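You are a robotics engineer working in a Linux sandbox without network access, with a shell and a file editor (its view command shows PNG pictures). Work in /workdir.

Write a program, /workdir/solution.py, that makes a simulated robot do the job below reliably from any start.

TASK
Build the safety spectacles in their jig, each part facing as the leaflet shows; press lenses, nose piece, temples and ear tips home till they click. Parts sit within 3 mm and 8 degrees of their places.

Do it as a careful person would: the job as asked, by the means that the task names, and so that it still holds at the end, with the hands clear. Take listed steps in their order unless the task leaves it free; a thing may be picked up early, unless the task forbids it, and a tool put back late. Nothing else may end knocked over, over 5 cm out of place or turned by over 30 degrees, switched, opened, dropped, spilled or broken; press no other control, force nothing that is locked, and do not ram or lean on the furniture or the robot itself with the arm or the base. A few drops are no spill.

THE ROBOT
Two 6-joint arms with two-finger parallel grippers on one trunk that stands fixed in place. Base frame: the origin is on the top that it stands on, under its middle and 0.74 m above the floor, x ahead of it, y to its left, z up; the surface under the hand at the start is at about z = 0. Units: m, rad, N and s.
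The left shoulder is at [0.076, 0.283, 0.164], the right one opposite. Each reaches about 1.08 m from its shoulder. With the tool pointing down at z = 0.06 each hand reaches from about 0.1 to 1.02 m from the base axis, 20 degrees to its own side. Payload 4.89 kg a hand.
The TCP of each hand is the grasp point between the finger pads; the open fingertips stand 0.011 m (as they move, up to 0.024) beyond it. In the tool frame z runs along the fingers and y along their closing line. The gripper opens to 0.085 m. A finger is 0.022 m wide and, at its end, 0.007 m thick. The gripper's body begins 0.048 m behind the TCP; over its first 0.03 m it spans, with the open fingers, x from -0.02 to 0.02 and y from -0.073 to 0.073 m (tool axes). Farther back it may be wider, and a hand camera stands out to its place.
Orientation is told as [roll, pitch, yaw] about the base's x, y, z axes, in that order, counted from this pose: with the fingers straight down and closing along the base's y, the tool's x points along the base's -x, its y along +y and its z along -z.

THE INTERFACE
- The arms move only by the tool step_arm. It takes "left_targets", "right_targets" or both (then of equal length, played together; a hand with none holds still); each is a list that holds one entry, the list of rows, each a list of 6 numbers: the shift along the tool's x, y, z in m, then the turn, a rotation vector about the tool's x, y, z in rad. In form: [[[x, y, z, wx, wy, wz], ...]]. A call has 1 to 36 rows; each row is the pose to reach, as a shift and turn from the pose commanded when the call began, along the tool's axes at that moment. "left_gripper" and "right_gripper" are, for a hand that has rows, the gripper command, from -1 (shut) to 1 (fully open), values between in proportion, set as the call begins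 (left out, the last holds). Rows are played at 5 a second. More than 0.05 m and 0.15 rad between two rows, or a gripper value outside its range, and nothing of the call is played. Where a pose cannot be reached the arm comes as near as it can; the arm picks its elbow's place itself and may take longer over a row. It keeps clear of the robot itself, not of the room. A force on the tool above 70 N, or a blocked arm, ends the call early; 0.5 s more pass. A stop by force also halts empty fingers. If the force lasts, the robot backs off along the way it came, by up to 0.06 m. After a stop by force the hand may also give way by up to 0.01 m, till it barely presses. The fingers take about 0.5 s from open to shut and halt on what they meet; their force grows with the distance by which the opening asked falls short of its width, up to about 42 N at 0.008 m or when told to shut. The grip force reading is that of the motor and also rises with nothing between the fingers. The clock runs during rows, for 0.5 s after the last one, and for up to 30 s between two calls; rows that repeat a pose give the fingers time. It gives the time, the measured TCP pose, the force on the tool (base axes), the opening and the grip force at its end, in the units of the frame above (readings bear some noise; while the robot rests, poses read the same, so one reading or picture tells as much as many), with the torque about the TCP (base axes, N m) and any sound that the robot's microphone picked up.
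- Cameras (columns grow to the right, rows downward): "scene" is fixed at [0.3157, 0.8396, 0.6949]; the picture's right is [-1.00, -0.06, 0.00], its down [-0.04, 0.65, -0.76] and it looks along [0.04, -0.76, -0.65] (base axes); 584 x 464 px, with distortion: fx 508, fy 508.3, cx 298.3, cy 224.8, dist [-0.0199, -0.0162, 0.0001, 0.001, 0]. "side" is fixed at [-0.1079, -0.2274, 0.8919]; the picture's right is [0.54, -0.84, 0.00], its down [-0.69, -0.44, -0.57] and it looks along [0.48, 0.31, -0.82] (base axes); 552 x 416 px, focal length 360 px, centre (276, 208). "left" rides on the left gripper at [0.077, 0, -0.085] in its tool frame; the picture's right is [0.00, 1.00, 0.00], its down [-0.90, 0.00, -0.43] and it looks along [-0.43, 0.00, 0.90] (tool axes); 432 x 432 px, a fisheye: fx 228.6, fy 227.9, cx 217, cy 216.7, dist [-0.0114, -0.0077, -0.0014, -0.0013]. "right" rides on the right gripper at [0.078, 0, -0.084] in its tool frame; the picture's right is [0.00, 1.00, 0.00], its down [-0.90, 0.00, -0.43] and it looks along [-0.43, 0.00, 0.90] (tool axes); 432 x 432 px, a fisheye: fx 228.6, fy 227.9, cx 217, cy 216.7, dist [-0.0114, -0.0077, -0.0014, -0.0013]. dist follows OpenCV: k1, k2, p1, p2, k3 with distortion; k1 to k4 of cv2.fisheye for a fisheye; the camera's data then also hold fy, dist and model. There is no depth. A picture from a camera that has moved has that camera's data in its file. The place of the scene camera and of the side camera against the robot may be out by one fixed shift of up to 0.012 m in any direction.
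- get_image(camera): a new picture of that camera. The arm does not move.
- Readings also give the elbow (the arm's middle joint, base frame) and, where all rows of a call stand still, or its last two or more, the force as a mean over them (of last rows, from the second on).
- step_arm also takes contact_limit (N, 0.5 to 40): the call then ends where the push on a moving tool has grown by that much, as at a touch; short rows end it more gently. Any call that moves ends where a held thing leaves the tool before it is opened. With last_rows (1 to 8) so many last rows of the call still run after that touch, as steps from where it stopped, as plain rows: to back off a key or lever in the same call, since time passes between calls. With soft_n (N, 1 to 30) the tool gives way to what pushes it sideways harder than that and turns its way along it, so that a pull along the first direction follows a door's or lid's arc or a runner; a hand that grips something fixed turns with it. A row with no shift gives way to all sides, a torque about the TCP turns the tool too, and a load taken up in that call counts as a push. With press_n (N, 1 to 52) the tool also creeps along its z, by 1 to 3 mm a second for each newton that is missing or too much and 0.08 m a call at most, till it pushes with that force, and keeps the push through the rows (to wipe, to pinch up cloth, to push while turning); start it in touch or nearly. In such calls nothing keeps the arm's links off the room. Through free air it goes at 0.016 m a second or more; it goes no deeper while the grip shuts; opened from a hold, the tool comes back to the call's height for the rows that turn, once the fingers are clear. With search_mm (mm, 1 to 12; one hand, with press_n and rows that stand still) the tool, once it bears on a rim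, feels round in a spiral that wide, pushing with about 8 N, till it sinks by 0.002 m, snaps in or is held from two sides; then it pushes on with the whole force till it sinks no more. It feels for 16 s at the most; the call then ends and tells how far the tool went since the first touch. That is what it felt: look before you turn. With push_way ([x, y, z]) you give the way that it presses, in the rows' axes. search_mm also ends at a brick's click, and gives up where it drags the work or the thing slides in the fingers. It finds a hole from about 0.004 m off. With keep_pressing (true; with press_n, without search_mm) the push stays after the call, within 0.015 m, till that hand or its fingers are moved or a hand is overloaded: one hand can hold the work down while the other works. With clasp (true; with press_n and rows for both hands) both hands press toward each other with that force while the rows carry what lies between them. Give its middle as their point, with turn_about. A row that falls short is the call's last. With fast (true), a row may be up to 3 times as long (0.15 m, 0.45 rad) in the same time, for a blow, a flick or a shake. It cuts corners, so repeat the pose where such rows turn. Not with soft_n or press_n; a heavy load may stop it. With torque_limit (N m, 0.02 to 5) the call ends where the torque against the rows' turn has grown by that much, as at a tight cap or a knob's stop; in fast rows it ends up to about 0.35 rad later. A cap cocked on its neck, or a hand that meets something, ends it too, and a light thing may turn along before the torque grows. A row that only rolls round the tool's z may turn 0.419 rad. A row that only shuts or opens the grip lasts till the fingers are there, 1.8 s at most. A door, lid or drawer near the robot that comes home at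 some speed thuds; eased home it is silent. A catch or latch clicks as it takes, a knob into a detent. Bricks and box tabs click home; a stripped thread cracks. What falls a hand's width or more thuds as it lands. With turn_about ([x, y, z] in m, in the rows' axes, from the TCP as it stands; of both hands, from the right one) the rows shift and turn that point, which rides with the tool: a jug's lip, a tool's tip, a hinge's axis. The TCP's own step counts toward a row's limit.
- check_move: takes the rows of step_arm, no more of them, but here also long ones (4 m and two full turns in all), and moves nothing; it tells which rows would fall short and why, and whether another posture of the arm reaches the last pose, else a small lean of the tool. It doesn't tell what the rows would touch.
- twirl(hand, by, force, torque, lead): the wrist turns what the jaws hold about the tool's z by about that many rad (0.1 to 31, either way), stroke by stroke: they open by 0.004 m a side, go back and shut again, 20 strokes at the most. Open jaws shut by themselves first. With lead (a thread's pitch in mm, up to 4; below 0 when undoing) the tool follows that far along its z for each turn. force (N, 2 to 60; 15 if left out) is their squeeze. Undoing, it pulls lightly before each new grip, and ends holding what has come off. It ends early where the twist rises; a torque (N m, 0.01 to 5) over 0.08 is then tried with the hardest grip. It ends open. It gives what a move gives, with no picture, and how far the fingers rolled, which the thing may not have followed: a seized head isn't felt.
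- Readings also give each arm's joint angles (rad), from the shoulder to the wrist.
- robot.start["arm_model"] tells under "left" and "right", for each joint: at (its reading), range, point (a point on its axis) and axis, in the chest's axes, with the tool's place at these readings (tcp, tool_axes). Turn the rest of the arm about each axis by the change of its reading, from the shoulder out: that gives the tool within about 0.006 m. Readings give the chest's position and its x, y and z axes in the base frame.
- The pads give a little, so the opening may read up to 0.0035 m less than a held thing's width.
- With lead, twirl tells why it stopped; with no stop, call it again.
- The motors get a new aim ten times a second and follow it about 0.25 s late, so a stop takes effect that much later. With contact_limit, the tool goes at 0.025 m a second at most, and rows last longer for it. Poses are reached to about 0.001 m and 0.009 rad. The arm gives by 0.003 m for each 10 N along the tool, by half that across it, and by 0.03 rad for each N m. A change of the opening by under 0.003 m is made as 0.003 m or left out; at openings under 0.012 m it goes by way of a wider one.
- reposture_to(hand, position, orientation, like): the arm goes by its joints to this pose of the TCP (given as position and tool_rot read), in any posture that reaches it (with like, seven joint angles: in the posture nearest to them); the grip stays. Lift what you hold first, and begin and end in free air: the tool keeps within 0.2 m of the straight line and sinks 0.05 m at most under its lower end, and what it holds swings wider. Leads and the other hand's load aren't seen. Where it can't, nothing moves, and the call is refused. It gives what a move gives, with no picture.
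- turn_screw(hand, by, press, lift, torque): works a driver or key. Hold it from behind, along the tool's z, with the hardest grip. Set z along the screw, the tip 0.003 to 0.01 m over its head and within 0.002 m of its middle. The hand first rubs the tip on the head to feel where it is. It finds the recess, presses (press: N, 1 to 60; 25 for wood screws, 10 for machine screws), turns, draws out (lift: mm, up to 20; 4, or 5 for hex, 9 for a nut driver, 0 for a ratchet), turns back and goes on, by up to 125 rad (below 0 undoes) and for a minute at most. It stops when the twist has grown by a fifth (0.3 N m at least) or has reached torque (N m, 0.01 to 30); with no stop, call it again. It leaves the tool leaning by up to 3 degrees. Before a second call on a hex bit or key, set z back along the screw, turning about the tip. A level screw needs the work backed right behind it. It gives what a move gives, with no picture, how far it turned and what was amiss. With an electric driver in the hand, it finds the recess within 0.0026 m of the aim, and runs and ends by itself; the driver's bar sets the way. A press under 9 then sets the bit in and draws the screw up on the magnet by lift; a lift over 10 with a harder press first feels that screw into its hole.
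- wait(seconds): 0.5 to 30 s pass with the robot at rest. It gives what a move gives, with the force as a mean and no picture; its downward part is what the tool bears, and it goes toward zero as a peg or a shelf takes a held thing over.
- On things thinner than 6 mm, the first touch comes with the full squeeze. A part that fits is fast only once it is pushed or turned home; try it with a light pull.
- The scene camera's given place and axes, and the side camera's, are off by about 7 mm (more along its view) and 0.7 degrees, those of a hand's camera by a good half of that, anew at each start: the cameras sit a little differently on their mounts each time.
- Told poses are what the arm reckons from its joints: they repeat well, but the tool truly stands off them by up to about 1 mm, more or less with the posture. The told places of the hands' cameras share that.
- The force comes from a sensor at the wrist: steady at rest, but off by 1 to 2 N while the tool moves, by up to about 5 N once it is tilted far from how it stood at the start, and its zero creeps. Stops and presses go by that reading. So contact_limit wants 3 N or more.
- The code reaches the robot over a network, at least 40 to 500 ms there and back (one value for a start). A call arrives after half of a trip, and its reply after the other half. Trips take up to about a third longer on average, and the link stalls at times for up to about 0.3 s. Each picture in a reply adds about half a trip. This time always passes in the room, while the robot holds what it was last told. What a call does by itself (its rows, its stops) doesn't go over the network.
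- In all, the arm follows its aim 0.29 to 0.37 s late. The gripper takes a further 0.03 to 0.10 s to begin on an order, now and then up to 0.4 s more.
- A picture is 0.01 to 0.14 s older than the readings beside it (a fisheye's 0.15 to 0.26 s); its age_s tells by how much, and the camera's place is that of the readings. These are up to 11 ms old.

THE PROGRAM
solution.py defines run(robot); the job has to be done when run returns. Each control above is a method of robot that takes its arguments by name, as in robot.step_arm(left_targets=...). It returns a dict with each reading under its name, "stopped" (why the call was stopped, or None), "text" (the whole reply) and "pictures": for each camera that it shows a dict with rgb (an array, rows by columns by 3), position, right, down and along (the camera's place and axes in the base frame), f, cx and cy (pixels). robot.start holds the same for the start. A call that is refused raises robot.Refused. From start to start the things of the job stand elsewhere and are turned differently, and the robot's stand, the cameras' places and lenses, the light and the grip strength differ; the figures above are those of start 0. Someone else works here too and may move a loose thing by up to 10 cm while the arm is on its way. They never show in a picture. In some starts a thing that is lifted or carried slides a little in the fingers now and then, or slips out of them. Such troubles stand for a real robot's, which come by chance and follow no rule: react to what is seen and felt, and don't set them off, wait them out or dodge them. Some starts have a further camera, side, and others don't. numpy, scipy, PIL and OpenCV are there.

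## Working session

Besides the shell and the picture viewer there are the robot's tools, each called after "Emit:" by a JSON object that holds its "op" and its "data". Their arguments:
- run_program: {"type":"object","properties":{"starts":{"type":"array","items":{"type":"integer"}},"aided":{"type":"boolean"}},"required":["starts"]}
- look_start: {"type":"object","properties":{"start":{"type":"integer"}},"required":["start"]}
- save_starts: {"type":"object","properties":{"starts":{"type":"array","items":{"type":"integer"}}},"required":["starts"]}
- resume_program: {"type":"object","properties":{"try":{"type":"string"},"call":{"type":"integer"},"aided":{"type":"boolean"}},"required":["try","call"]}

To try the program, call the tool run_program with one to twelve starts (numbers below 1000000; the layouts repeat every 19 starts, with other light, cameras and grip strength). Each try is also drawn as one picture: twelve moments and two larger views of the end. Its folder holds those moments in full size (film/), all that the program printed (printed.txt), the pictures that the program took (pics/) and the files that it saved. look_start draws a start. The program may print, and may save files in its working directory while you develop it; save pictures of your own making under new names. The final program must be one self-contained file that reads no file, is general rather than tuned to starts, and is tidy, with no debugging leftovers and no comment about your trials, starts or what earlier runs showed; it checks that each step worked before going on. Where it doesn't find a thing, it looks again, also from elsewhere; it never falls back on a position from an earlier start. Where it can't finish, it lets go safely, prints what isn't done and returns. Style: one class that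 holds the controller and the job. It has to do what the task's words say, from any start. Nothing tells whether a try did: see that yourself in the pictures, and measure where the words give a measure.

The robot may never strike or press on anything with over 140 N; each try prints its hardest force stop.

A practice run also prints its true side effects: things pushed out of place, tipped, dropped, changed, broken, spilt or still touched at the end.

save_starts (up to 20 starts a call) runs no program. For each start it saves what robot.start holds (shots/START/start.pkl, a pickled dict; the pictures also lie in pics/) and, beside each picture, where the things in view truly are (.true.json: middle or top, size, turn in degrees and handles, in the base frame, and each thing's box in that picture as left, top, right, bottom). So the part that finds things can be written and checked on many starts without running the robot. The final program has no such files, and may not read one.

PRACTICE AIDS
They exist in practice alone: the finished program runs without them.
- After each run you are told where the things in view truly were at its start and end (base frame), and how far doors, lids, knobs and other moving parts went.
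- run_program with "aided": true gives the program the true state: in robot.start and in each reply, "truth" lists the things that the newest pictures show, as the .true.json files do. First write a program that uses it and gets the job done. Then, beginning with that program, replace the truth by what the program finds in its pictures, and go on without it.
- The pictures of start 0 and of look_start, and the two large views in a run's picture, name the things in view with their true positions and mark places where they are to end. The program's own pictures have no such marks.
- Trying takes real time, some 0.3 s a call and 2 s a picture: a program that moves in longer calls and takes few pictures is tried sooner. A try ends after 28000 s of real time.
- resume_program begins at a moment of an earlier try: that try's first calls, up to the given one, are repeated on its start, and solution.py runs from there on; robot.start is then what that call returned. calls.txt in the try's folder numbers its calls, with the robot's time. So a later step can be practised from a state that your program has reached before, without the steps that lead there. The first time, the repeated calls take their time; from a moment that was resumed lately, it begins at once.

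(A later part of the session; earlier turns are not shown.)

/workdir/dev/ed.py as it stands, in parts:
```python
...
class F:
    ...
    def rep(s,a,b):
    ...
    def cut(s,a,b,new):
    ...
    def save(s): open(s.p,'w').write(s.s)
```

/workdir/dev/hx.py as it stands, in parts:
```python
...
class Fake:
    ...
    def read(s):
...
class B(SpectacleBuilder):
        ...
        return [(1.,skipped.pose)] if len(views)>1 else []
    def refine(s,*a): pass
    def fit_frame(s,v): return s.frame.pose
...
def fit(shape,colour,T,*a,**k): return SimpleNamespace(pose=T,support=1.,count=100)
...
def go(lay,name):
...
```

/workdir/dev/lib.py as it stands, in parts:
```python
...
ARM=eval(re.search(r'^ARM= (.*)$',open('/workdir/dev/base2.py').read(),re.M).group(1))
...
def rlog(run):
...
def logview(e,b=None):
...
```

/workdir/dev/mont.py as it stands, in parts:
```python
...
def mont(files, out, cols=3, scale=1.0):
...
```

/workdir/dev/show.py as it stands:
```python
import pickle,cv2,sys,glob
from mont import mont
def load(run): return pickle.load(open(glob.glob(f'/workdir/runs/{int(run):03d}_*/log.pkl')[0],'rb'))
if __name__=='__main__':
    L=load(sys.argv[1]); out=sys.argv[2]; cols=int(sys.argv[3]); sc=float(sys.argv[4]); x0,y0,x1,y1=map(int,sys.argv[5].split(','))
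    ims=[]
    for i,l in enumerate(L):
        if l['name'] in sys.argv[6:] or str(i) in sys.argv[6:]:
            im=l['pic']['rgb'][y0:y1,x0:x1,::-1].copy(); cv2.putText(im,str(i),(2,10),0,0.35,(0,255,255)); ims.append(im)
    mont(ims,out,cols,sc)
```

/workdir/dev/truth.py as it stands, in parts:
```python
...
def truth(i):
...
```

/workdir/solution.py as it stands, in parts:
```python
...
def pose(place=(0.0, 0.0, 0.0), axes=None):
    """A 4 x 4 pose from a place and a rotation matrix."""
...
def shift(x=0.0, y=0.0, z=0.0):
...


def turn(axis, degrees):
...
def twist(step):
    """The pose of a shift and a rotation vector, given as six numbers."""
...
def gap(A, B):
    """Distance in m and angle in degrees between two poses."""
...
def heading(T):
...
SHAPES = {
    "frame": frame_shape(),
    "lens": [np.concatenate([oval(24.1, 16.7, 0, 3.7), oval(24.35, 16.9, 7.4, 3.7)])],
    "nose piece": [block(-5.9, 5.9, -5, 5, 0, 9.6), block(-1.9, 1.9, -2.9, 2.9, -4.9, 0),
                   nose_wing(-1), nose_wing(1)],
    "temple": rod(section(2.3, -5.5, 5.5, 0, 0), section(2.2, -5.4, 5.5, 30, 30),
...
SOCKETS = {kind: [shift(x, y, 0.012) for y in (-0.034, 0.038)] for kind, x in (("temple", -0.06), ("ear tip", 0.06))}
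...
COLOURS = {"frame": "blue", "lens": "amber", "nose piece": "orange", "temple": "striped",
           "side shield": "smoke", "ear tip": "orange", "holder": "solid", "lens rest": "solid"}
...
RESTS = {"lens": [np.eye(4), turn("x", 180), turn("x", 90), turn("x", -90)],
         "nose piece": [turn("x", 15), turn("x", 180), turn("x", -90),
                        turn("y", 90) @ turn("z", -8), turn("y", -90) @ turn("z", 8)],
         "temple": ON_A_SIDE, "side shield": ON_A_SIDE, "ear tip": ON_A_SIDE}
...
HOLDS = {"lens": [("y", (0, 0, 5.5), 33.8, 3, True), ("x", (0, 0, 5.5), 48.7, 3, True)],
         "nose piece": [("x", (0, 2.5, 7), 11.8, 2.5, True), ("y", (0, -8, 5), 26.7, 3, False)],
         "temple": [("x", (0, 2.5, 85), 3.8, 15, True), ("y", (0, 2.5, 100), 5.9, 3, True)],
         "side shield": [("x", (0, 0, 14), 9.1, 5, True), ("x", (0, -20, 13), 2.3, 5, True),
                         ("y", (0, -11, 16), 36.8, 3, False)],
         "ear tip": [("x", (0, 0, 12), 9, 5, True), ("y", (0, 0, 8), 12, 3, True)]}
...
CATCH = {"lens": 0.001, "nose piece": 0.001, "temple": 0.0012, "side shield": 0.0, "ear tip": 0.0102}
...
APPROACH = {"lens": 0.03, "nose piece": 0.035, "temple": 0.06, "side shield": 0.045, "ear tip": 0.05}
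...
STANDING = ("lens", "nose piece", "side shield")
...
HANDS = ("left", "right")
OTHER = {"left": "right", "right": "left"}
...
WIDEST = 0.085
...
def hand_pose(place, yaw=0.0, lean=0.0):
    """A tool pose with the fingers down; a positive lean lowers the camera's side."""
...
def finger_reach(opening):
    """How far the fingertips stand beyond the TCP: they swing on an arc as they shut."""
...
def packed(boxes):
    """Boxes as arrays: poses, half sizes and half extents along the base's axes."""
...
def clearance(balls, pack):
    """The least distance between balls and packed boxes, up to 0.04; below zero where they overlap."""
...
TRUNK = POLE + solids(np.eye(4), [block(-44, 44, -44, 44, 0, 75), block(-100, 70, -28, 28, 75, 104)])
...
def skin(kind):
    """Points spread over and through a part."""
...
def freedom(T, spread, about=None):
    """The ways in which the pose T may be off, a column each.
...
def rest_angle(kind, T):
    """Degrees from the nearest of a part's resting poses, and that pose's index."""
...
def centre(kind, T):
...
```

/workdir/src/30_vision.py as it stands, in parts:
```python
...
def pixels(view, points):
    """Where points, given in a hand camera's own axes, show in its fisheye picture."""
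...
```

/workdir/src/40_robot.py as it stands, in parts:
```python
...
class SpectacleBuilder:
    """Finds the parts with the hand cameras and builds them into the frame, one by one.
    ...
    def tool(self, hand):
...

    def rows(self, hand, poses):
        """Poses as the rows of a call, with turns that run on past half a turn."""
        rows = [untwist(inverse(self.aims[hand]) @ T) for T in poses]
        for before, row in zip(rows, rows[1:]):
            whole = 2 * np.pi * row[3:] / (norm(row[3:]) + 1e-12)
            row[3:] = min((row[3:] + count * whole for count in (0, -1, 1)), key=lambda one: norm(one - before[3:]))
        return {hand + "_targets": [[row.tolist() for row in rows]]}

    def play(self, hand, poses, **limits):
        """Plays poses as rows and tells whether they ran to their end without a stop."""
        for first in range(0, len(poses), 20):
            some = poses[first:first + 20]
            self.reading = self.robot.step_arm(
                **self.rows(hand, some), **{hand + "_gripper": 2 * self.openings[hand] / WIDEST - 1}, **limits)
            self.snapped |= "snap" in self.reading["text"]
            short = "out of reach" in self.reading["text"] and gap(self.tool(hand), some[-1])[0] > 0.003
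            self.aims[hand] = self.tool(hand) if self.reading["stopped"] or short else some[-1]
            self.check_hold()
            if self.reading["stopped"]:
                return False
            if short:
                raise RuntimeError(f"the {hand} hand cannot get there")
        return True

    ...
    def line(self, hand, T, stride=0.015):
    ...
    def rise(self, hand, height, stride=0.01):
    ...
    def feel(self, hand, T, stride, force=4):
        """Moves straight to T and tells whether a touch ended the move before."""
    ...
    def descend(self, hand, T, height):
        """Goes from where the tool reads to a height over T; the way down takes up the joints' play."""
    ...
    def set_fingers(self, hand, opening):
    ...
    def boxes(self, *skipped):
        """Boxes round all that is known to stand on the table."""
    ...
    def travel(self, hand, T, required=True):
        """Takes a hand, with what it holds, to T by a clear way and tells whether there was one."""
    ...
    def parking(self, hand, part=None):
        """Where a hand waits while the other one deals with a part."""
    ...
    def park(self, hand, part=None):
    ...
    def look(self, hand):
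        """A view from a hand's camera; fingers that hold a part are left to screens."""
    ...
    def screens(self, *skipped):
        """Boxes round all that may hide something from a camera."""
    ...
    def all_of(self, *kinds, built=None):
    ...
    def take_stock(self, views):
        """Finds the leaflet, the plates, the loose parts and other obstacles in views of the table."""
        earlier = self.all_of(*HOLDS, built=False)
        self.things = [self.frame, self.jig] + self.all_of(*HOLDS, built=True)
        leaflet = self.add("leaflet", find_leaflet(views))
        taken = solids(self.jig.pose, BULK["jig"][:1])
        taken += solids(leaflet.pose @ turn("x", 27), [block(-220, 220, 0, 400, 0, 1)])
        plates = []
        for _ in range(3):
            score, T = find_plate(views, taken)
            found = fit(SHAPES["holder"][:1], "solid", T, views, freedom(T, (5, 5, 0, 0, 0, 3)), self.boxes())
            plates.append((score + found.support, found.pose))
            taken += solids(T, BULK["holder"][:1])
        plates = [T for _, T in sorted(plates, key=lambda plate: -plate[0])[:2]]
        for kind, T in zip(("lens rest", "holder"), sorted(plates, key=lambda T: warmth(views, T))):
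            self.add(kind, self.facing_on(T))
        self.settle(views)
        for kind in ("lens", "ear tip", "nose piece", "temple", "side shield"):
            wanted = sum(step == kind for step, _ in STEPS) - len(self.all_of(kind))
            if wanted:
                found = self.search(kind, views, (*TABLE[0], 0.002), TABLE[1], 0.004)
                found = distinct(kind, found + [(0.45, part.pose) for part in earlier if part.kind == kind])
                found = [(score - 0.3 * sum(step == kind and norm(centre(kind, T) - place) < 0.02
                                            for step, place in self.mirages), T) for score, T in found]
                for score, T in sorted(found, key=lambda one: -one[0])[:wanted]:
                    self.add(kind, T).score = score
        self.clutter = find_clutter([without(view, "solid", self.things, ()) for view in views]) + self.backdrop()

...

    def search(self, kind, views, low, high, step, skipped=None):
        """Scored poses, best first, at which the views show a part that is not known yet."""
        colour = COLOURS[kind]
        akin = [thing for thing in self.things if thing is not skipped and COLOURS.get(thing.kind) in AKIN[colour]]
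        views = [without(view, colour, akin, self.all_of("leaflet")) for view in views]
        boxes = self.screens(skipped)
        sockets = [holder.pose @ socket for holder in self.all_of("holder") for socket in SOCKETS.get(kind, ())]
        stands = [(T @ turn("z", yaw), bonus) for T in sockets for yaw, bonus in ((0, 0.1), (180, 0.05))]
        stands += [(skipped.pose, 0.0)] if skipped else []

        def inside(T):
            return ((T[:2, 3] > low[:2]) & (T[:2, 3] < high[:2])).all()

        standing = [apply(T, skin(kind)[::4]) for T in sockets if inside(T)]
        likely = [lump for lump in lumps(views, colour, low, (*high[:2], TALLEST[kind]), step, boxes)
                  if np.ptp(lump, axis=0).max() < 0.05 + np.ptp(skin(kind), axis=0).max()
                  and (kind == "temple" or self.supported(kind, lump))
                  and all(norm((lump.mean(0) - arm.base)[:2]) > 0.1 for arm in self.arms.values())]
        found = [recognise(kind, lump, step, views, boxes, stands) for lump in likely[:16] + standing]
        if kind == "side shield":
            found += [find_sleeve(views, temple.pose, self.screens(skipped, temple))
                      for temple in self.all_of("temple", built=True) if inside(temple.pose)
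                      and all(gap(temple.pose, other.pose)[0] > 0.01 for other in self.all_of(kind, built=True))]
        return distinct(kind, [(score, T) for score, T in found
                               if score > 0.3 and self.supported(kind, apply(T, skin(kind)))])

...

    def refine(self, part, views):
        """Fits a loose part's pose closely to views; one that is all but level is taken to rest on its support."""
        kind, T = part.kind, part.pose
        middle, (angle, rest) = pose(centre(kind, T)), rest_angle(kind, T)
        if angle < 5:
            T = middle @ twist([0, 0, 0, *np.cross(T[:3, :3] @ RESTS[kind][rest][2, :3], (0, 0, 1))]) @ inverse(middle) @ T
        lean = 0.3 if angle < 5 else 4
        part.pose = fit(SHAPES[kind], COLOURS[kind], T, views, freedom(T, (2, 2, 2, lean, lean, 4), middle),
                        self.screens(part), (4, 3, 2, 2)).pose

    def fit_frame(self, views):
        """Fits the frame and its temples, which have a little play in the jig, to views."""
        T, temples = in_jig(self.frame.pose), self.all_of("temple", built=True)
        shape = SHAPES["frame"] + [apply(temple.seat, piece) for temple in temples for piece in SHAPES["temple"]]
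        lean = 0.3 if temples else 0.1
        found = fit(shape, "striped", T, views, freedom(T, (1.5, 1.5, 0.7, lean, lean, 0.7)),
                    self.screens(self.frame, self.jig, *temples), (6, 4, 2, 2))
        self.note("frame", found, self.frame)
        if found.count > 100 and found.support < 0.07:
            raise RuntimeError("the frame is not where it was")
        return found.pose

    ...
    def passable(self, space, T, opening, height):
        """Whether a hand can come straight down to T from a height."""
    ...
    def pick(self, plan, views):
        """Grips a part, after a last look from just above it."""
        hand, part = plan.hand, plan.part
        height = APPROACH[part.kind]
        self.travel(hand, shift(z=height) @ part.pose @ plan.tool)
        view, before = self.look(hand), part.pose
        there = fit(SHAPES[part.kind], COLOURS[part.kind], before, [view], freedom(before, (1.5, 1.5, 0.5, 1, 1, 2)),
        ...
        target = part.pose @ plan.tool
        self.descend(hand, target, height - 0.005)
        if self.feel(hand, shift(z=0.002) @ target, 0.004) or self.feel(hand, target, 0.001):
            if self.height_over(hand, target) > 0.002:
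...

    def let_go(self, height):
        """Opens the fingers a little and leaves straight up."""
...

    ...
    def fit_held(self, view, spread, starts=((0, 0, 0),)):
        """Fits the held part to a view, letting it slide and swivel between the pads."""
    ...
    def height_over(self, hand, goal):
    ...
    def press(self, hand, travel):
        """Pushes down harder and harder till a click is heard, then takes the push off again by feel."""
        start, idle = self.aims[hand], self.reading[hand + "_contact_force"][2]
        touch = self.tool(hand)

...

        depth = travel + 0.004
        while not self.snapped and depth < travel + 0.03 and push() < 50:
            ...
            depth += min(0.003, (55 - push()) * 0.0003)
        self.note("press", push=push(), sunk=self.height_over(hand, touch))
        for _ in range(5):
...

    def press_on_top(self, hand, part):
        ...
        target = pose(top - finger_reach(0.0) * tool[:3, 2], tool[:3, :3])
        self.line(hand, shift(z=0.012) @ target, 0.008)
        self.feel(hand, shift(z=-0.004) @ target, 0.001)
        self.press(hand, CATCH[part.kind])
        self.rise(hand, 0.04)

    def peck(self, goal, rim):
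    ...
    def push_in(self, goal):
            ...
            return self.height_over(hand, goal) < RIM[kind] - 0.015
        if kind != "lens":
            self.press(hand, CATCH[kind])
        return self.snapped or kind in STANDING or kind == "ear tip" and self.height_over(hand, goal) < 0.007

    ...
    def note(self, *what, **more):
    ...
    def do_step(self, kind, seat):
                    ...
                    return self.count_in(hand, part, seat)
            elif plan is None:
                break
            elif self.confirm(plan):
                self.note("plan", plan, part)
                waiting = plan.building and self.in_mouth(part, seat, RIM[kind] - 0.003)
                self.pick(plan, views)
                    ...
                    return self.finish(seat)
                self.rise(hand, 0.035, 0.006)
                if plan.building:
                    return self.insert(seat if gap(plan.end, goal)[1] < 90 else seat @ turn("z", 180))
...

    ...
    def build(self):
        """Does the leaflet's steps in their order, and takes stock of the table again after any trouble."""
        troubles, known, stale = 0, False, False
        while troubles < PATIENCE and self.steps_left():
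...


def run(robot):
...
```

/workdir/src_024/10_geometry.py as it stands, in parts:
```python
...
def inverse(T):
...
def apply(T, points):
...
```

```bash
cd /workdir/dev && cat sc.py; python sc.py 024_start0 160 176 nose | cut -c1-220; grep -h -E "nose|press" ../runs/024_start*/notes.txt | grep -A3 "plan nose" | grep -E "press" | cut -c1-100
```

```text
"""sc.py RUN a b [name]: calls a..b"""
from lib import *
L=rlog(sys.argv[1])
for e in L[int(sys.argv[2])-1:int(sys.argv[3])]:
    r=e['read']; kw=e['kw']
    if 'pic' in e: print(e['n'],'pic',kw['camera'],e['where'][-3:]); continue
    h='left' if 'left_targets' in kw else 'right'; rows=kw.get(h+'_targets',[[]])[0]
    tr=[(np.round(np.array(t['centre'])*1000).astype(int).tolist(),t['yaw'],t['tilt']) for t in r.get('truth') or [] if len(sys.argv)>4 and sys.argv[4] in t['name']]
    print(e['n'],'%.0fs'%r['time'],h[0],len(rows),{k:v for k,v in kw.items() if k in('contact_limit','press_n','soft_n')} or '',np.round(np.array(r[h+'_position'])*1000,1).tolist(),'F',r[h+'_contact_force'],'w %.1f'%(r[h+'_width']*1000),(r['stopped'] or '')[:40],'SNAP' if 'snap' in r['text'] else '',tr or '')
160 312s l 24  [217.8, 95.7, 69.5] F [0.7, 1.9, -0.5] w 14.1   [([222, 96, 41], 90.0, 15)]
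161 317s l 20  [295.6, 140.2, 93.0] F [0.7, 1.3, -0.7] w 14.1   [([284, 146, 68], -122.0, 3)]
162 319s l 6  [311.6, 149.3, 92.9] F [-0.2, 1.7, -0.3] w 14.1   [([300, 149, 67], -90.0, 1)]
163 pic left ['insert', 'line_up', 'look']
164 321s l 3  [312.7, 150.3, 79.6] F [0.9, 1.7, -0.5] w 14.1   [([301, 150, 54], -90.0, 1)]
165 323s l 4 {'contact_limit': 4} [312.4, 150.4, 68.3] F [0.3, 1.8, -0.3] w 14.1   [([301, 150, 43], -90.0, 1)]
166 325s l 17 {'contact_limit': 4} [312.6, 150.6, 63.4] F [0.8, 1.7, 0.3] w 14.1 stopped in row 7 (left hand): the force   [([301, 150, 38], -90.0, 1)]
167 327s l 4  [313.0, 150.5, 62.9] F [-0.7, 3.7, 12.5] w 13.6   [([301, 150, 37], -90.0, 3)]
168 328s l 3  [313.3, 150.1, 62.8] F [-2.7, 4.7, 19.2] w 13.6   [([301, 150, 37], -90.0, 4)]
169 330s l 3  [314.0, 150.1, 61.6] F [-1.2, 4.9, 26.0] w 13.6   [([301, 150, 37], -90.0, 5)]
170 331s l 3  [314.7, 150.2, 59.9] F [-0.7, 6.2, 28.3] w 13.1   [([301, 150, 37], -90.0, 5)]
171 333s l 3  [314.4, 150.3, 59.3] F [-2.0, 7.2, 35.7] w 13.1  SNAP [([301, 150, 36], -90.0, 4)]
172 334s l 2  [314.0, 150.5, 60.0] F [1.8, 1.3, 12.0] w 13.1   [([300, 150, 37], -90.0, 3)]
173 335s l 2  [314.0, 150.4, 60.2] F [2.5, 1.7, 5.2] w 13.1   [([300, 150, 37], -90.0, 3)]
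174 337s l 2  [313.9, 150.4, 60.4] F [3.1, 1.8, 2.8] w 13.1   [([300, 150, 37], -90.0, 3)]
175 338s l 3  [312.8, 150.2, 59.8] F [0.5, 1.5, 1.2] w 19.5   [([300, 151, 37], -90.0, 0)]
176 341s l 7  [312.4, 150.7, 104.4] F [0.3, 1.5, -1.0] w 19.5   [([300, 151, 37], -90.0, 0)]
  171 press push 35.4 sunk -4.1 snap
  174 press push 20.2 sunk -3.8 snap
  209 press push 9.5 sunk -1.2 snap
  198 press push 18.0 sunk -1.5 snap
  236 press push 17.6 sunk -1.0 snap
  277 press push 10.9 sunk -1.3 snap
  186 press push 51.3 sunk -3.4 
  198 press push 33.1 sunk -1.5 snap
  174 press push 26.7 sunk -4.3 snap
  209 press push 9.0 sunk -0.8 snap
  187 press push 31.8 sunk -4.3 snap
  295 press push 9.7 sunk -1.3 snap
  274 press push 29.9 sunk -3.5 snap
  312 press push 10.4 sunk -0.9 snap
  367 press push 18.2 sunk -1.2 snap
  189 press push 19.9 sunk -1.5 snap
  180 press push 26.0 sunk -1.3 snap
  217 press push 8.8 sunk -1.2 snap
  257 press push 10.0 sunk -1.3 snap
  168 press push 13.9 sunk -2.3 snap
  205 press push 8.4 sunk -1.2 snap
  246 press push 11.1 sunk -1.3 snap
```

```bash
cd /workdir/dev && for s in 024_start5 024_start13 023_start7 024_start4 024_start6; do echo "== $s"; grep -E "####|SLID|MOVED|pop|END|left the|plan " ../runs/$s/notes.txt | cut -c1-130 | head -34; done
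```

```text
== 024_start5
 74 plan lens left lean 0/0 w 33.7 open 48 cost -0.9 score 0.98  err [0.8, -0.0, -0.5] y0 t0 
   SLID 84 lens [-2.3, 1.2, 0.1] y0 t-2 w 34.0
 120 plan lens right lean 0/0 w 33.7 open 48 cost -0.9 score 0.88  err [0.5, 0.6, -0.2] y0 t0 
 163 plan nose piece left lean 14/0 w 12.4 open 26 cost -1.2 score 0.95  err [1.3, -0.8, 0.2] y0 t0 
 211 plan temple right lean 0/0 w 3.9 open 18 cost -1.4 score 0.84  err [0.4, 0.2, 0.1] y-3 t0 
   MOVED 220 ear tip by 28 to [192, -303, 62]
   MOVED 220 ear tip by 25 to [255, -270, 59]
   MOVED 220 temple holder by 30 to [198, -232, 45]
   MOVED 222 ear tip by 271 to [203, -4, 81]
   MOVED 222 ear tip by 267 to [275, -4, 79]
   MOVED 222 temple holder by 291 to [242, 56, 64]
  223 trouble #### the frame is not where it was 
   MOVED 225 ear tip by 300 to [191, -304, 71]
   MOVED 225 ear tip by 267 to [255, -271, 68]
   MOVED 225 temple holder by 291 to [197, -232, 54]
   MOVED 226 ear tip by 6 to [192, -303, 65]
   MOVED 226 ear tip by 6 to [256, -270, 62]
   MOVED 226 temple holder by 6 to [198, -231, 48]
   MOVED 227 ear tip by 12 to [192, -303, 53]
   MOVED 227 ear tip by 11 to [256, -270, 50]
   MOVED 227 temple holder by 11 to [198, -232, 37]
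   MOVED 228 ear tip by 15 to [192, -304, 38]
   MOVED 228 ear tip by 14 to [256, -270, 36]
   MOVED 228 temple holder by 16 to [199, -232, 21]
   MOVED 229 ear tip by 4 to [191, -303, 34]
   MOVED 229 temple holder by 6 to [199, -232, 15]
   MOVED 230 safety frame temple by 8 to [142, -194, 66]
 282 plan temple right lean 0/0 w 3.9 open 18 cost -1.4 score 0.89  err [1.3, 0.6, 0.2] y-2 t0 
   SLID 293 temple [13.5, -27.3, -7.5] y-3 t-34 w 8.9
   MOVED 293 nose piece by 16 to [201, 54, 51]
   MOVED 293 safety lens by 24 to [199, 21, 55]
   MOVED 293 safety lens by 9 to [201, 85, 40]
   MOVED 293 ear tip by 3 to [190, -301, 34]
   MOVED 293 safety frame front by 16 to [200, 53, 46]
== 024_start13
 79 plan lens left lean 0/0 w 33.7 open 48 cost -0.9 score 0.93  err [0.4, 0.6, -0.2] y1 t0 
 122 plan lens left lean 0/0 w 33.7 open 48 cost -0.9 score 0.85  err [0.8, 0.8, -0.5] y-180 t0 
   SLID 132 lens [2.0, -0.1, 1.0] y179 t-1 w 34.0
 160 plan nose piece left lean 15/0 w 12.4 open 26 cost -1.1 score 0.95  err [0.2, 0.9, 0.2] y0 t0 
   SLID 183 nose piece [2.2, 0.4, -3.1] y0 t-3 w 14.0
 215 plan temple left lean 0/0 w 3.9 open 18 cost -1.4 score 0.91  err [0.4, 0.6, 0.0] y-2 t0 
   MOVED 224 side shield by 32 to [213, -99, 61]
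   MOVED 224 ear tip by 29 to [136, -138, 63]
   MOVED 224 ear tip by 27 to [193, -182, 60]
   MOVED 224 temple holder by 30 to [203, -113, 45]
   MOVED 226 side shield by 210 to [342, 124, 80]
   MOVED 226 ear tip by 251 to [305, 47, 82]
   MOVED 226 ear tip by 293 to [377, 46, 79]
   MOVED 226 temple holder by 261 to [343, 107, 65]
  227 trouble #### the frame is not where it was 
   MOVED 229 side shield by 221 to [214, -100, 70]
   MOVED 229 ear tip by 250 to [137, -139, 71]
   MOVED 229 ear tip by 254 to [194, -182, 68]
   MOVED 229 temple holder by 261 to [204, -114, 54]
   MOVED 230 side shield by 7 to [213, -99, 63]
   MOVED 230 ear tip by 6 to [136, -139, 65]
   MOVED 230 ear tip by 7 to [193, -182, 61]
   MOVED 230 temple holder by 6 to [203, -113, 48]
   MOVED 231 side shield by 11 to [213, -98, 52]
   MOVED 231 ear tip by 12 to [136, -138, 53]
   MOVED 231 ear tip by 11 to [193, -181, 50]
   MOVED 231 temple holder by 12 to [203, -113, 36]
   MOVED 232 side shield by 15 to [213, -99, 37]
   MOVED 232 ear tip by 14 to [136, -139, 39]
   MOVED 232 ear tip by 14 to [193, -182, 36]
   MOVED 232 temple holder by 15 to [203, -114, 21]
   MOVED 233 side shield by 8 to [212, -98, 29]
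   MOVED 233 ear tip by 5 to [136, -138, 34]
   MOVED 233 temple holder by 6 to [203, -113, 15]
== 023_start7
 76 plan lens right lean 0/0 w 33.7 open 48 cost -0.9 score 0.97  err [0.9, -0.5, -0.4] y0 t0 
 129 plan lens left lean 0/0 w 33.7 open 48 cost -0.9 score 0.97  err [0.7, -0.9, -0.8] y180 t0 
   ! 138 ['stopped in row 5 (left hand): the held thing left the tool; the commanded pose is now the measured one']
  138 trouble #### the lens slipped out of the fingers 
 188 plan lens right lean 0/0 w 33.7 open 48 cost -0.9 score 0.92  err [0.4, -0.4, -0.5] y0 t0 
   SLID 198 lens [-3.3, -0.3, -0.4] y0 t-2 w 34.0
   MOVED 228 nose piece by 58 to [152, 198, 6]
 239 plan nose piece right lean 15/0 w 12.4 open 26 cost -1.1 score 0.85  err [0.1, -0.8, 0.5] y0 t0 
   ! 249 ['stopped in row 8 (right hand): the held thing left the tool; the commanded pose is now the measured one']
   SLID 249 nose piece [43.7, -12.7, 52.3] y17 t-167 w 0.0
  249 trouble #### the nose piece slipped out of the fingers 
== 024_start4
 81 plan lens right lean 0/0 w 33.7 open 48 cost -0.9 score 0.98  err [0.0, -2.0, -0.3] y180 t0 
 142 plan lens right lean 0/0 w 33.7 open 48 cost -0.9 score 1.00  err [0.3, -1.5, -0.3] y0 t0 
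  164 trouble #### the lens did not click 
 215 plan lens left lean 0/0 w 33.7 open 48 cost -0.9 score 0.82  err [-1.4, 0.4, -0.8] y-179 t0 
 255 plan nose piece left lean 15/0 w 12.4 open 26 cost -1.1 score 0.89  err [-1.4, -0.7, 0.2] y0 t0 
 296 plan temple left lean 0/0 w 3.9 open 18 cost -1.4 score 0.90  err [-1.2, -0.4, -0.6] y3 t0 
 340 plan temple right lean 0/0 w 3.9 open 18 cost -1.4 score 0.81  err [-0.5, -1.1, -0.0] y3 t0 
 404 plan side shield left lean 29/29 w 9.1 open 16 cost 0.9 score 0.79  err [-1.5, 0.5, -0.2] y-1 t0 
   MOVED 446 sealed screw box by 31 to [601, 618, 105]
  453 trouble #### the side shield is not where it was seen 
  518 trouble #### the side shield is not where it was seen 
== 024_start6
 78 plan lens right lean 0/0 w 33.7 open 48 cost -0.9 score 0.97  err [-1.4, 0.7, -0.4] y1 t0 
 118 plan lens left lean 0/0 w 33.7 open 48 cost -0.9 score 0.94  err [0.7, 0.8, -0.1] y-180 t0 
   SLID 128 lens [2.7, 0.2, -0.6] y-179 t-3 w 34.0
 163 plan nose piece left lean 15/0 w 12.4 open 26 cost -1.2 score 0.91  err [0.2, 0.5, 0.5] y0 t0 
 201 plan temple right lean 0/0 w 3.9 open 18 cost -1.4 score 0.93  err [-1.2, 1.7, -0.4] y-1 t0 
 241 plan temple right lean 0/0 w 3.9 open 18 cost -1.4 score 0.88  err [-1.0, 1.6, -0.4] y1 t0 
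 285 plan side shield left lean 14/14 w 36.6 open 51 cost 0.1 score 0.72 VIA TABLE err [-0.5, 0.7, -0.1] y1 t0 
   SLID 295 side shield [0.8, -1.1, 2.3] y-3 t-15 w 32.4
   MOVED 298 side shield by 7 to [424, 60, 17]
 313 plan side shield left lean 0/0 w 9.1 open 23 cost -0.8 score 0.79  err [0.3, 0.5, -0.1] y0 t0 
   MOVED 331 side shield by 38 to [297, 117, 51]
  356 trouble #### no grip takes the side shield to its seat 
  398 trouble #### no grip takes the side shield to its seat 
  440 trouble #### no grip takes the side shield to its seat 
```

```bash
cd /workdir/dev && cat d5.py truth.py; python - <<'E'
from truth import truth
for i in range(19):
    print(i,[( [round(c*1000) for c in t['centre']],t['yaw'],t['tilt']) for t in truth(i) if t['name'] in('side shield','nose piece')])
E
```

```text
"""d5.py RUN:a:b[:x:y:z] ...: crops round a shield (the true one nearest the camera's aim) and the smoke mask"""
from lib import *
ims=[]; kind='side shield'; S=int(__import__('os').environ.get('S',200))
for a in sys.argv[1:]:
  run,n0,n1,*xyz=a.split(':'); L=rlog(run)
  for e in [x for x in L if 'pic' in x and int(n0)<=x['n']<=int(n1)]:
    b=builder(e); v=logview(e,b)
    if xyz: c=np.array(xyz,float)/1000
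    else:
        cs=[np.array(t['centre']) for t in e['read']['truth'] if t['name']==kind]
        if not cs: continue
        c=min(cs,key=lambda c:norm(pixels(v,apply(inverse(v.camera),c))-v.centre))
    q=apply(inverse(v.camera),c); u=pixels(v,q); r=int(228*.04/norm(q)); sc=S/(2*r)
    g=lambda im:np.clip(cv2.resize(cv2.getRectSubPix(im.astype(np.float32).copy(),(2*r,2*r),tuple(u)),(S,S),interpolation=cv2.INTER_CUBIC),0,255).astype(np.uint8)
    im=g(v.rgb[:,:,::-1]); m=g(np.dstack([v.maps['smoke']*255]*3)*(.5+.5*v.open[...,None]))
    cv2.putText(im,'%s %d'%(run[9:],e['n']),(2,14),0,.5,(0,255,255)); ims.append(np.vstack([im,m]))
mont(ims,'../v/a.png',1600//S)
import json,glob
def truth(i):
    T={}
    for f in glob.glob(f'/workdir/shots/{i}/pics/*.true.json'):
        for t in json.load(open(f))['things']:
            T[(t['name'],tuple(t.get('centre',t.get('top',()))))]=t
    return [T[k] for k in sorted(T)]
if __name__=='__main__':
  seen=set()
  ab={'ear tip':'tip','leaflet':'leaf','nose piece':'nose','safety frame temple':'tem','safety lens':'lens','side shield':'sh','temple holder':'hold','lens rest':'rest','safety frame front':'front'}
  for i in range(20):
    s=[]
    for t in truth(i):
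        if t['name'] not in ab or 'size' not in t:
            if t['name'] not in seen: print('   NEW',t); seen.add(t['name'])
            continue
        if ab[t['name']] in('tip','tem','lens'): continue
        s.append(f"{ab[t['name']]}({t['centre'][0]*1000:.0f},{t['centre'][1]*1000:.0f},{t['centre'][2]*1000:.0f}|{t['yaw']:.0f})")
    print(i,' '.join(s))
0 [([222, 96, 6], 90.0, 15), ([180, 41, 17], -112.0, 0), ([184, -105, 17], 89.0, 0)]
1 [([196, 229, 6], 166.0, 15), ([187, -292, 17], 57.0, 0), ([398, -237, 29], 99.0, 0)]
2 [([409, 82, 6], -84.0, 15), ([146, -92, 17], 86.0, 0), ([173, -237, 17], 172.0, 0)]
3 [([196, 31, 6], 82.0, 15), ([228, -349, 17], -124.0, 0), ([396, -42, 17], -8.0, 0)]
4 [([420, 379, 6], 163.0, 15), ([174, 228, 5], 139.0, 90), ([266, -138, 17], 1.0, 0)]
5 [([316, 162, 6], -111.0, 15), ([103, 67, 17], -160.0, 0), ([272, 107, 5], 146.0, 90)]
6 [([450, 100, 6], -51.0, 15), ([346, 40, 25], 167.0, 0), ([462, -197, 4], 125.0, 90)]
7 [([175, 252, 11], 147.0, 19), ([401, 30, 17], 31.0, 0), ([414, -177, 17], 6.0, 0)]
8 [([140, -20, 6], 20.0, 15), ([193, 95, 22], 51.0, 16), ([314, -61, 17], 134.0, 0)]
9 [([375, -101, 6], 78.0, 15), ([216, -307, 29], 111.0, 0), ([383, 103, 17], 71.0, 0)]
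10 [([215, -6, 6], -7.0, 15), ([308, -73, 9], -93.0, 74), ([333, -306, 17], 104.0, 0)]
11 [([145, 18, 6], -8.0, 15), ([163, -320, 17], -31.0, 0), ([377, -208, 17], -96.0, 0)]
12 [([85, 27, 6], -96.0, 15), ([260, -92, 25], -89.0, 0), ([348, -179, 17], 129.0, 0)]
13 [([187, 104, 6], 134.0, 15), ([216, -100, 29], -48.0, 0), ([425, -59, 17], 38.0, 0)]
14 [([386, 77, 6], -142.0, 15), ([384, 9, 17], 75.0, 0), ([391, -69, 17], 180.0, 0)]
15 [([431, 96, 6], 29.0, 15), ([359, -3, 17], -162.0, 0), ([450, -97, 17], -69.0, 0)]
16 [([135, 118, 6], 177.0, 15), ([208, -242, 17], -43.0, 0), ([283, -266, 17], -38.0, 0)]
17 [([376, -34, 6], 39.0, 15), ([317, 109, 17], -166.0, 0), ([361, -193, 17], 144.0, 0)]
18 [([401, -19, 6], 43.0, 15), ([225, -152, 17], -38.0, 0), ([396, -222, 29], 4.0, 0)]
```

```bash
cd /workdir/dev && cat > d7.py <<'E'
"""d7.py RUN x y z [radius]: the 6 nearest logged views of a place"""
from lib import *
ims=[]; S=300
for a in sys.argv[1:]:
  run,*xyz=a.split(':'); L=rlog(run); c=np.array(xyz[:3],float)/1000; R=float((xyz+[60])[3])/1000
  es=sorted([e for e in L if 'pic' in e],key=lambda e:norm(np.array(e['pic']['position'])-c)+.1*norm(np.cross(e['pic']['along'],(c-e['pic']['position'])/norm(c-e['pic']['position']))))[:5]
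  for e in es:
    v=logview(e); q=apply(inverse(v.camera),c); u=pixels(v,q); r=int(228*R/norm(q))
    im=np.clip(cv2.resize(cv2.getRectSubPix(v.rgb[:,:,::-1].copy(),(2*r,2*r),tuple(u)),(S,S),interpolation=cv2.INTER_CUBIC),0,255).astype(np.uint8)
    cv2.putText(im,'%s %d'%(run[9:],e['n']),(2,14),0,.5,(0,255,255)); ims.append(im)
mont(ims,'../v/a.png',5)
E
python d7.py 024_start6:462:-197:4 024_start4:174:228:5 024_start8:193:95:22 024_start10:308:-73:9
```

```text
(no output)
```

View /workdir/v/a.png

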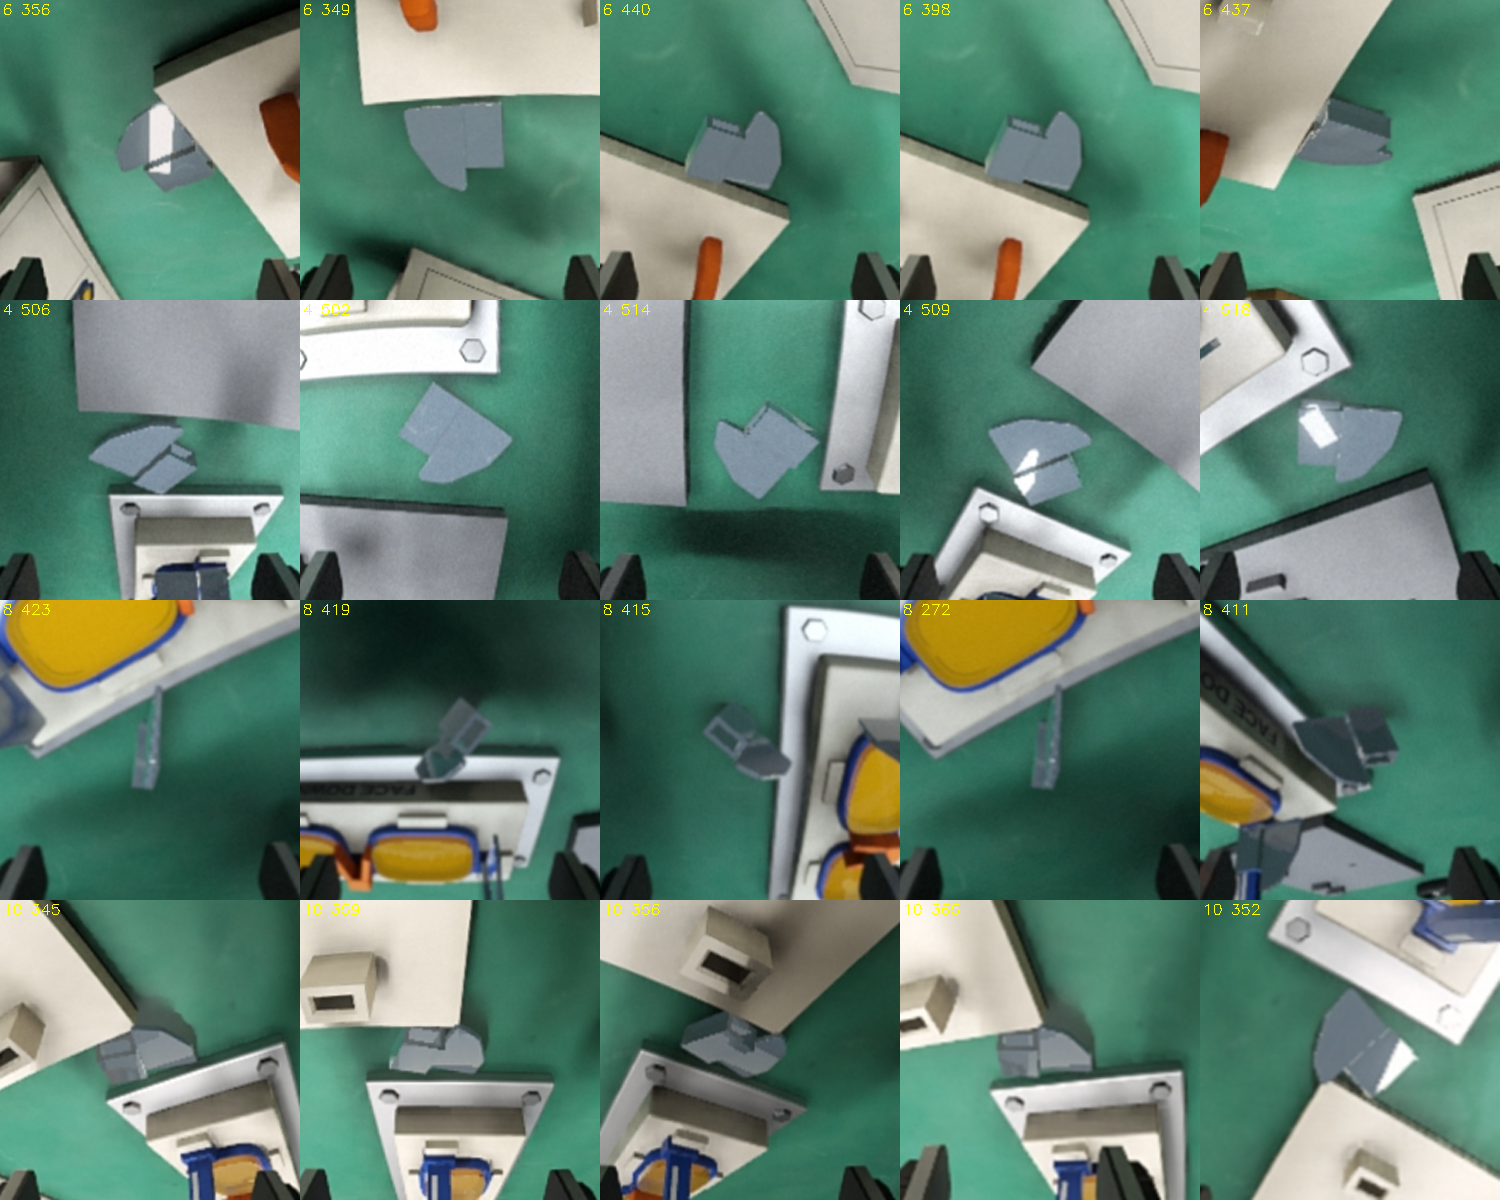

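```bash
cd /workdir && ls runs/024_start4; sed -n 1,6p runs/024_start4/calls.txt | cut -c1-150; tail -2 runs/024_start4/calls.txt | cut -c1-150; tail -3 runs/024_start4/notes.txt | cut -c1-200; grep -n -E "^ ?4[0-4][0-9] " runs/024_start4/notes.txt | cut -c1-140; cat dev/ed.py; cat dev/mk.sh
```

```text
calls.txt
film
film.png
log.pkl
notes.txt
pics
printed.txt
solution.py
1 0.2 s check_move
2 2.3 s step_arm
3 2.7 s check_move
4 6.2 s step_arm
5 6.4 s get_image
6 6.9 s check_move
523 1070.1 s check_move
524 1073.8 s step_arm
  453 trouble #### the side shield is not where it was seen 
484 stock ear  0.85 [-2.0, -1.9, -0.6] y0 t0 | ear  0.84 [-0.8, -1.4, -0.7] y0 t0 | side 0.48 [-1.5, -9.6, 11.4] y164 t-4 clutter 28
  518 trouble #### the side shield is not where it was seen 
67: 404 plan side shield left lean 29/29 w 9.1 open 16 cost 0.9 score 0.79  err [-1.5, 0.5, -0.2] y-1 t0 
"""tiny edit helper: f=F('src/..'); f.rep(a,b); f.cut(a,b,new); f.save()"""
class F:
    def __init__(s,p): s.p='/workdir/'+p; s.s=open(s.p).read()
    def rep(s,a,b):
        assert s.s.count(a)==1,(s.s.count(a),a); s.s=s.s.replace(a,b); return s
    def cut(s,a,b,new):
        assert s.s.count(a)==1,(s.s.count(a),a)
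        i=s.s.index(a); j=s.s.index(b,i); s.s=s.s[:i]+new+s.s[j:]; return s
    def save(s): open(s.p,'w').write(s.s)
#!/bin/bash
# explorer build: mk.sh file
cd /workdir; cat src/00_head.py src/10_geometry.py src/15_shapes.py src/20_arm.py dev/base2.py dev/$1 > solution.py
```

```bash
cd /workdir/dev && cat > p3.py <<'E'
from ed import F
f=F('src/40_robot.py')
f.rep('''            self.snapped |= "snap" in self.reading["text"]
''','''            for sound in re.findall(r"\\b(snap|pop)\\b", self.reading["text"]):
                self.snapped = sound == "snap"
''')
f.rep('''    def rows(self, hand, poses):''','''    def force(self, hand):
        """The upward force on a tool."""
        return self.reading[hand + "_contact_force"][2]

    def rows(self, hand, poses):''')
f.cut('''    def refine(self, part, views):''','''    def fit_frame''','''    def refine(self, part, views):
        """Fits a loose part's pose closely to views.

        One that is all but level is taken to rest on its support, and one in the holder to share its heading.
        """
        kind, T = part.kind, part.pose
        middle, (angle, rest) = pose(centre(kind, T)), rest_angle(kind, T)
        lean, swivel = (0.3 if angle < 5 else 4), 4
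        if angle < 5:
            T = middle @ twist([0, 0, 0, *np.cross(T[:3, :3] @ RESTS[kind][rest][2, :3], (0, 0, 1))]) @ inverse(middle) @ T
            for socket in self.sockets(kind):
                off = (heading(socket) - heading(T) + 90) % 180 - 90
                if gap(socket, T)[0] < 0.012 and abs(off) < 12:
                    T, swivel = T @ turn("z", off), 0.2
        part.pose = fit(SHAPES[kind], COLOURS[kind], T, views, freedom(T, (2, 2, 2, lean, lean, swivel), middle),
                        self.screens(part), (4, 3, 2, 2)).pose

''')
f.rep('''        sockets = [holder.pose @ socket for holder in self.all_of("holder") for socket in SOCKETS.get(kind, ())]
''','''        sockets = self.sockets(kind)
''')
f.rep('''    def search(self, kind, views''','''    def sockets(self, kind):
        """The poses in which the holder keeps parts of a kind."""
        return [holder.pose @ socket for holder in self.all_of("holder") for socket in SOCKETS.get(kind, ())]

    def search(self, kind, views''')
f.rep('''        self.descend(hand, target, height - 0.005)
''','''        plan.idle = self.force(hand)
        self.descend(hand, target, height - 0.005)
''')
f.rep('''    def let_go(self, height):''','''    def lift(self):
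        """Lifts the gripped part; if it sticks or the fingers slide up it, it is lowered again and let go."""
        plan = self.held
        hand, part, start = plan.hand, plan.part, self.aims[plan.hand]
        self.rise(hand, 0.035, 0.006)
        part.pose = self.tool(hand) @ inverse(plan.tool)
        view, down = self.look(hand), -self.tool(hand)[2, [0, 2]]
        steady = self.fit_held(view, (2, 3))
        behind = self.fit_held(view, (3, 3), [(*(down * way), 0) for way in (14, 21, 28, 35)])
        self.note("lifted", steady, part)
        self.note("behind", behind, part)
        stuck = plan.idle - self.force(hand) > 2.7
        if stuck or behind.support > max(0.5, steady.support + 0.15):
            self.feel(hand, start, 0.002, 10 if stuck else 4)
            self.let_go(APPROACH[part.kind])
            raise RuntimeError(f"the {part.kind} did not come along freely")

    def drag(self, part):
        """Draws a part toward open ground with the shut fingertips on top of it; tells whether there was a way."""
        points = apply(part.pose, skin(part.kind))
        middle, around = points.mean(0), packed(TRUNK + self.clutter + self.boxes(part))
        away = norm((points - middle)[:, :2], axis=1)
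        top = (*middle[:2], points[away < away.min() + 0.009, 2].max())

        def openness(step):
            return clearance(np.pad(points[::5] + step, ((0, 0), (0, 1))), around)

        def merit(step):
            outside = np.maximum(np.abs((middle + step)[:2] - (0.33, 0)) - (0.12, 0.28), 0)
            return min(openness(step), 0.03) - 0.1 * norm(step) - 0.5 * norm(outside)

        least = min(openness(0), 0.002) - 0.0015
        steps = [apply(turn("z", yaw), (length, 0, 0)) for yaw in range(0, 360, 15) for length in (0.03, 0.055, 0.08)]
        steps = [step for step in steps if all(openness(share * step) > least for share in np.arange(1, 9) / 8)]
        hands = sorted(HANDS, key=lambda hand: norm(self.arms[hand].base - middle))
        spaces = [self.space(hand, part, other_at=self.parking(OTHER[hand], part)) for hand in hands]
        for step, lean, space, yaw in itertools.product(sorted(steps, key=merit)[:-9:-1], (0, -20, 20), spaces,
                                                        (0, 45, -45, 90, -90, 135, -135, 180)):
            hand, start = space.hand, hand_pose(top, yaw, lean) @ shift(z=-finger_reach(0.0))
            start = shift(z=0.011 * np.sin(np.radians(abs(lean)))) @ start
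            if all(self.passable(space, shift(*share * step) @ start, 0.0, 0.03) for share in (0, 1, 0.5)):
                self.park(OTHER[hand], part)
                self.set_fingers(hand, 0.0)
                if self.travel(hand, shift(z=0.03) @ start, required=False):
                    self.feel(hand, shift(z=0.005) @ start, 0.005)
                    self.feel(hand, shift(z=-0.008) @ start, 0.001)
                    start = shift(z=-0.002) @ self.tool(hand)
                    self.play(hand, [start] * 2)
                    self.note("drag", push=self.force(hand), x=step[0], y=step[1])
                    self.feel(hand, shift(*step) @ start, 0.005, 15)
                    part.pose = shift(*(self.tool(hand) - start)[:2, 3]) @ part.pose
                    self.rise(hand, 0.04)
                    return True
        return False

    def let_go(self, height):''')
f.cut('''        start, idle = self.aims[hand], self.reading''','''        depth = travel + 0.004''','''        start, idle = self.aims[hand], self.force(hand)

        def push():
            return self.force(hand) - idle

''')
f.rep('''sunk=self.height_over(hand, touch))''','''sunk=self.height_over(hand, start))''')
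f.rep('''        self.line(hand, shift(z=0.012) @ target, 0.008)
        self.feel(hand, shift(z=-0.004) @ target, 0.001)
        self.press(hand, CATCH[part.kind])
        self.rise(hand, 0.04)
''','''        for _ in range(3):
            if not self.snapped:
                self.line(hand, shift(z=0.012) @ target, 0.008)
                self.feel(hand, shift(z=-0.004) @ target, 0.001)
                self.press(hand, CATCH[part.kind])
        self.rise(hand, 0.04)
''')
f.rep('''        if kind != "lens":
            self.press(hand, CATCH[kind])''','''        if kind not in STANDING:
            self.press(hand, CATCH[kind])''')
f.rep('''            elif plan is None:
                break
''','''            elif plan is None:
                if not self.drag(part):
                    break
                looker = None
''')
f.rep('''                self.rise(hand, 0.035, 0.006)
                if plan.building:''','''                self.lift()
                if plan.building:''')
f.save()
E
python p3.py
cat > resume.py <<'E'
"""resume.py RUN CALL [extra.py]: solution.py that goes on from that call of a logged try (hands empty)"""
from lib import *
import base64,zlib,os
L=rlog(sys.argv[1]); n=int(sys.argv[2])
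e=[x for x in L if 'pic' in x and x['n']>n]; e=e[0] if e else [x for x in L if 'pic' in x][-1]
st=dict(things=e['things'],mounts=e['mounts'],clutter=e['clutter'],arm=ARM)
os.system('/workdir/dev/build.sh')
s=open('/workdir/solution.py').read()
s=s.replace('troubles, known, stale = 0, False, False','troubles, known, stale = 0, True, True')
s+='''
import base64,zlib
_ST=pickle.loads(zlib.decompress(base64.b64decode(%r)))
_init=SpectacleBuilder.__init__
def _resumed(self,robot):
    robot.start=dict(robot.r.wait(seconds=0.5),arm_model=_ST['arm']); robot.n=%d+1; _init(self,robot)
    self.things=[SimpleNamespace(**t) for t in _ST['things']]; self.mounts=_ST['mounts']; self.clutter=_ST['clutter']
    self.frame,self.jig=self.all_of('frame')[0],self.all_of('jig')[0]
    self.openings={h:min(robot.start[h+'_width'],WIDEST) for h in HANDS}
SpectacleBuilder.__init__=_resumed
'''%(base64.b64encode(zlib.compress(pickle.dumps(st))).decode(),n)
if len(sys.argv)>3: s+=open(sys.argv[3]).read()
open('/workdir/solution.py','w').write(s)
print([(t['kind'],t['seat'] is not None) for t in e['things'] if t['kind'] in HOLDS])
E
export OMP_NUM_THREADS=1 OPENBLAS_NUM_THREADS=1; sed -i 's/    def refine(s,\*a): pass/    def refine(s,*a): pass\n    def drag(s,part):\n        r=SpectacleBuilder.drag(s,part); s.out.append("DRAG%d"%r); return r/' hx.py; python hx.py 4 6 8 12 | cut -c1-330; python sc.py 024_start4 425 440 | cut -c1-120
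```

```text
4 OK  9 rows 3026 calls 431 pics 94 cpu 127 lens:r0/0 lens:r0/0 nose:l15/0 temp:l0/0 temp:r0/0 DRAG1 DRAG1 side:r30/59(VIA) side:l0/0^ side:l15/15^ ear :r0/0 ear :l0/0
6 OK  9 rows 2355 calls 378 pics 93 cpu 82 lens:r0/0 lens:l0/0 nose:l15/0 temp:r0/0 temp:r0/0 side:l0/0(VIA) side:l0/0^ DRAG1 side:r30/59(VIA) side:r0/0^ ear :r0/0 ear :r0/0
8 OK  9 rows 2023 calls 325 pics 83 cpu 73 lens:l0/0 lens:l0/0 nose:r15/0 temp:r0/0 temp:r0/0 side:l0/0^ side:l15/15 ear :l15/15 ear :l0/0
12 OK  9 rows 2202 calls 350 pics 85 cpu 52 lens:r0/0 lens:l0/0 nose:l0/15 temp:r0/0 temp:r0/0 side:r15/15 side:r15/15(VIA) side:l0/0^ ear :l0/0 ear :r0/0
425 848s l 7  [218.4, 167.3, 110.9] F [-0.1, -0.6, 0.5] w 15.8   
426 851s l 3  [218.4, 167.3, 110.8] F [0.0, -0.5, 0.5] w 85.1   
427 851s l 14  [218.4, 167.3, 110.8] F [0.0, -0.5, 0.5] w 85.1   
428 855s l 16  [205.5, 172.6, 105.3] F [-0.5, 1.0, -0.9] w 85.1   
429 pic left ['examine', 'look_round', 'look']
430 855s l 13  [205.5, 172.6, 105.3] F [-0.5, 1.0, -0.9] w 85.1   
431 860s l 15  [209.7, 144.0, 136.9] F [-1.1, 0.3, 0.3] w 85.1   
432 pic left ['examine', 'look_round', 'look']
433 860s l 30  [209.7, 144.0, 136.9] F [-1.1, 0.3, 0.3] w 85.1   
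434 866s l 20  [200.6, 158.2, 141.3] F [-1.2, -0.4, 0.1] w 85.1   
435 869s l 12  [195.8, 165.2, 141.1] F [-0.4, -1.7, -0.7] w 85.1   
436 pic left ['examine', 'look_round', 'look']
437 869s l 18  [195.8, 165.2, 141.1] F [-0.4, -1.7, -0.7] w 85.1   
438 877s l 20  [481.5, 618.6, 115.8] F [-0.3, -0.7, -0.5] w 85.1   
439 pic left ['examine', 'look_round', 'look']
440 877s l 32  [481.5, 618.6, 115.8] F [-0.3, -0.7, -0.5] w 85.1   
```

```bash
cd /workdir/dev && python resume.py 024_start4 425
```

```text
1855 solution.py
[('lens', True), ('lens', True), ('ear tip', False), ('ear tip', False), ('nose piece', True), ('temple', True), ('temple', True), ('side shield', False), ('side shield', False)]
```

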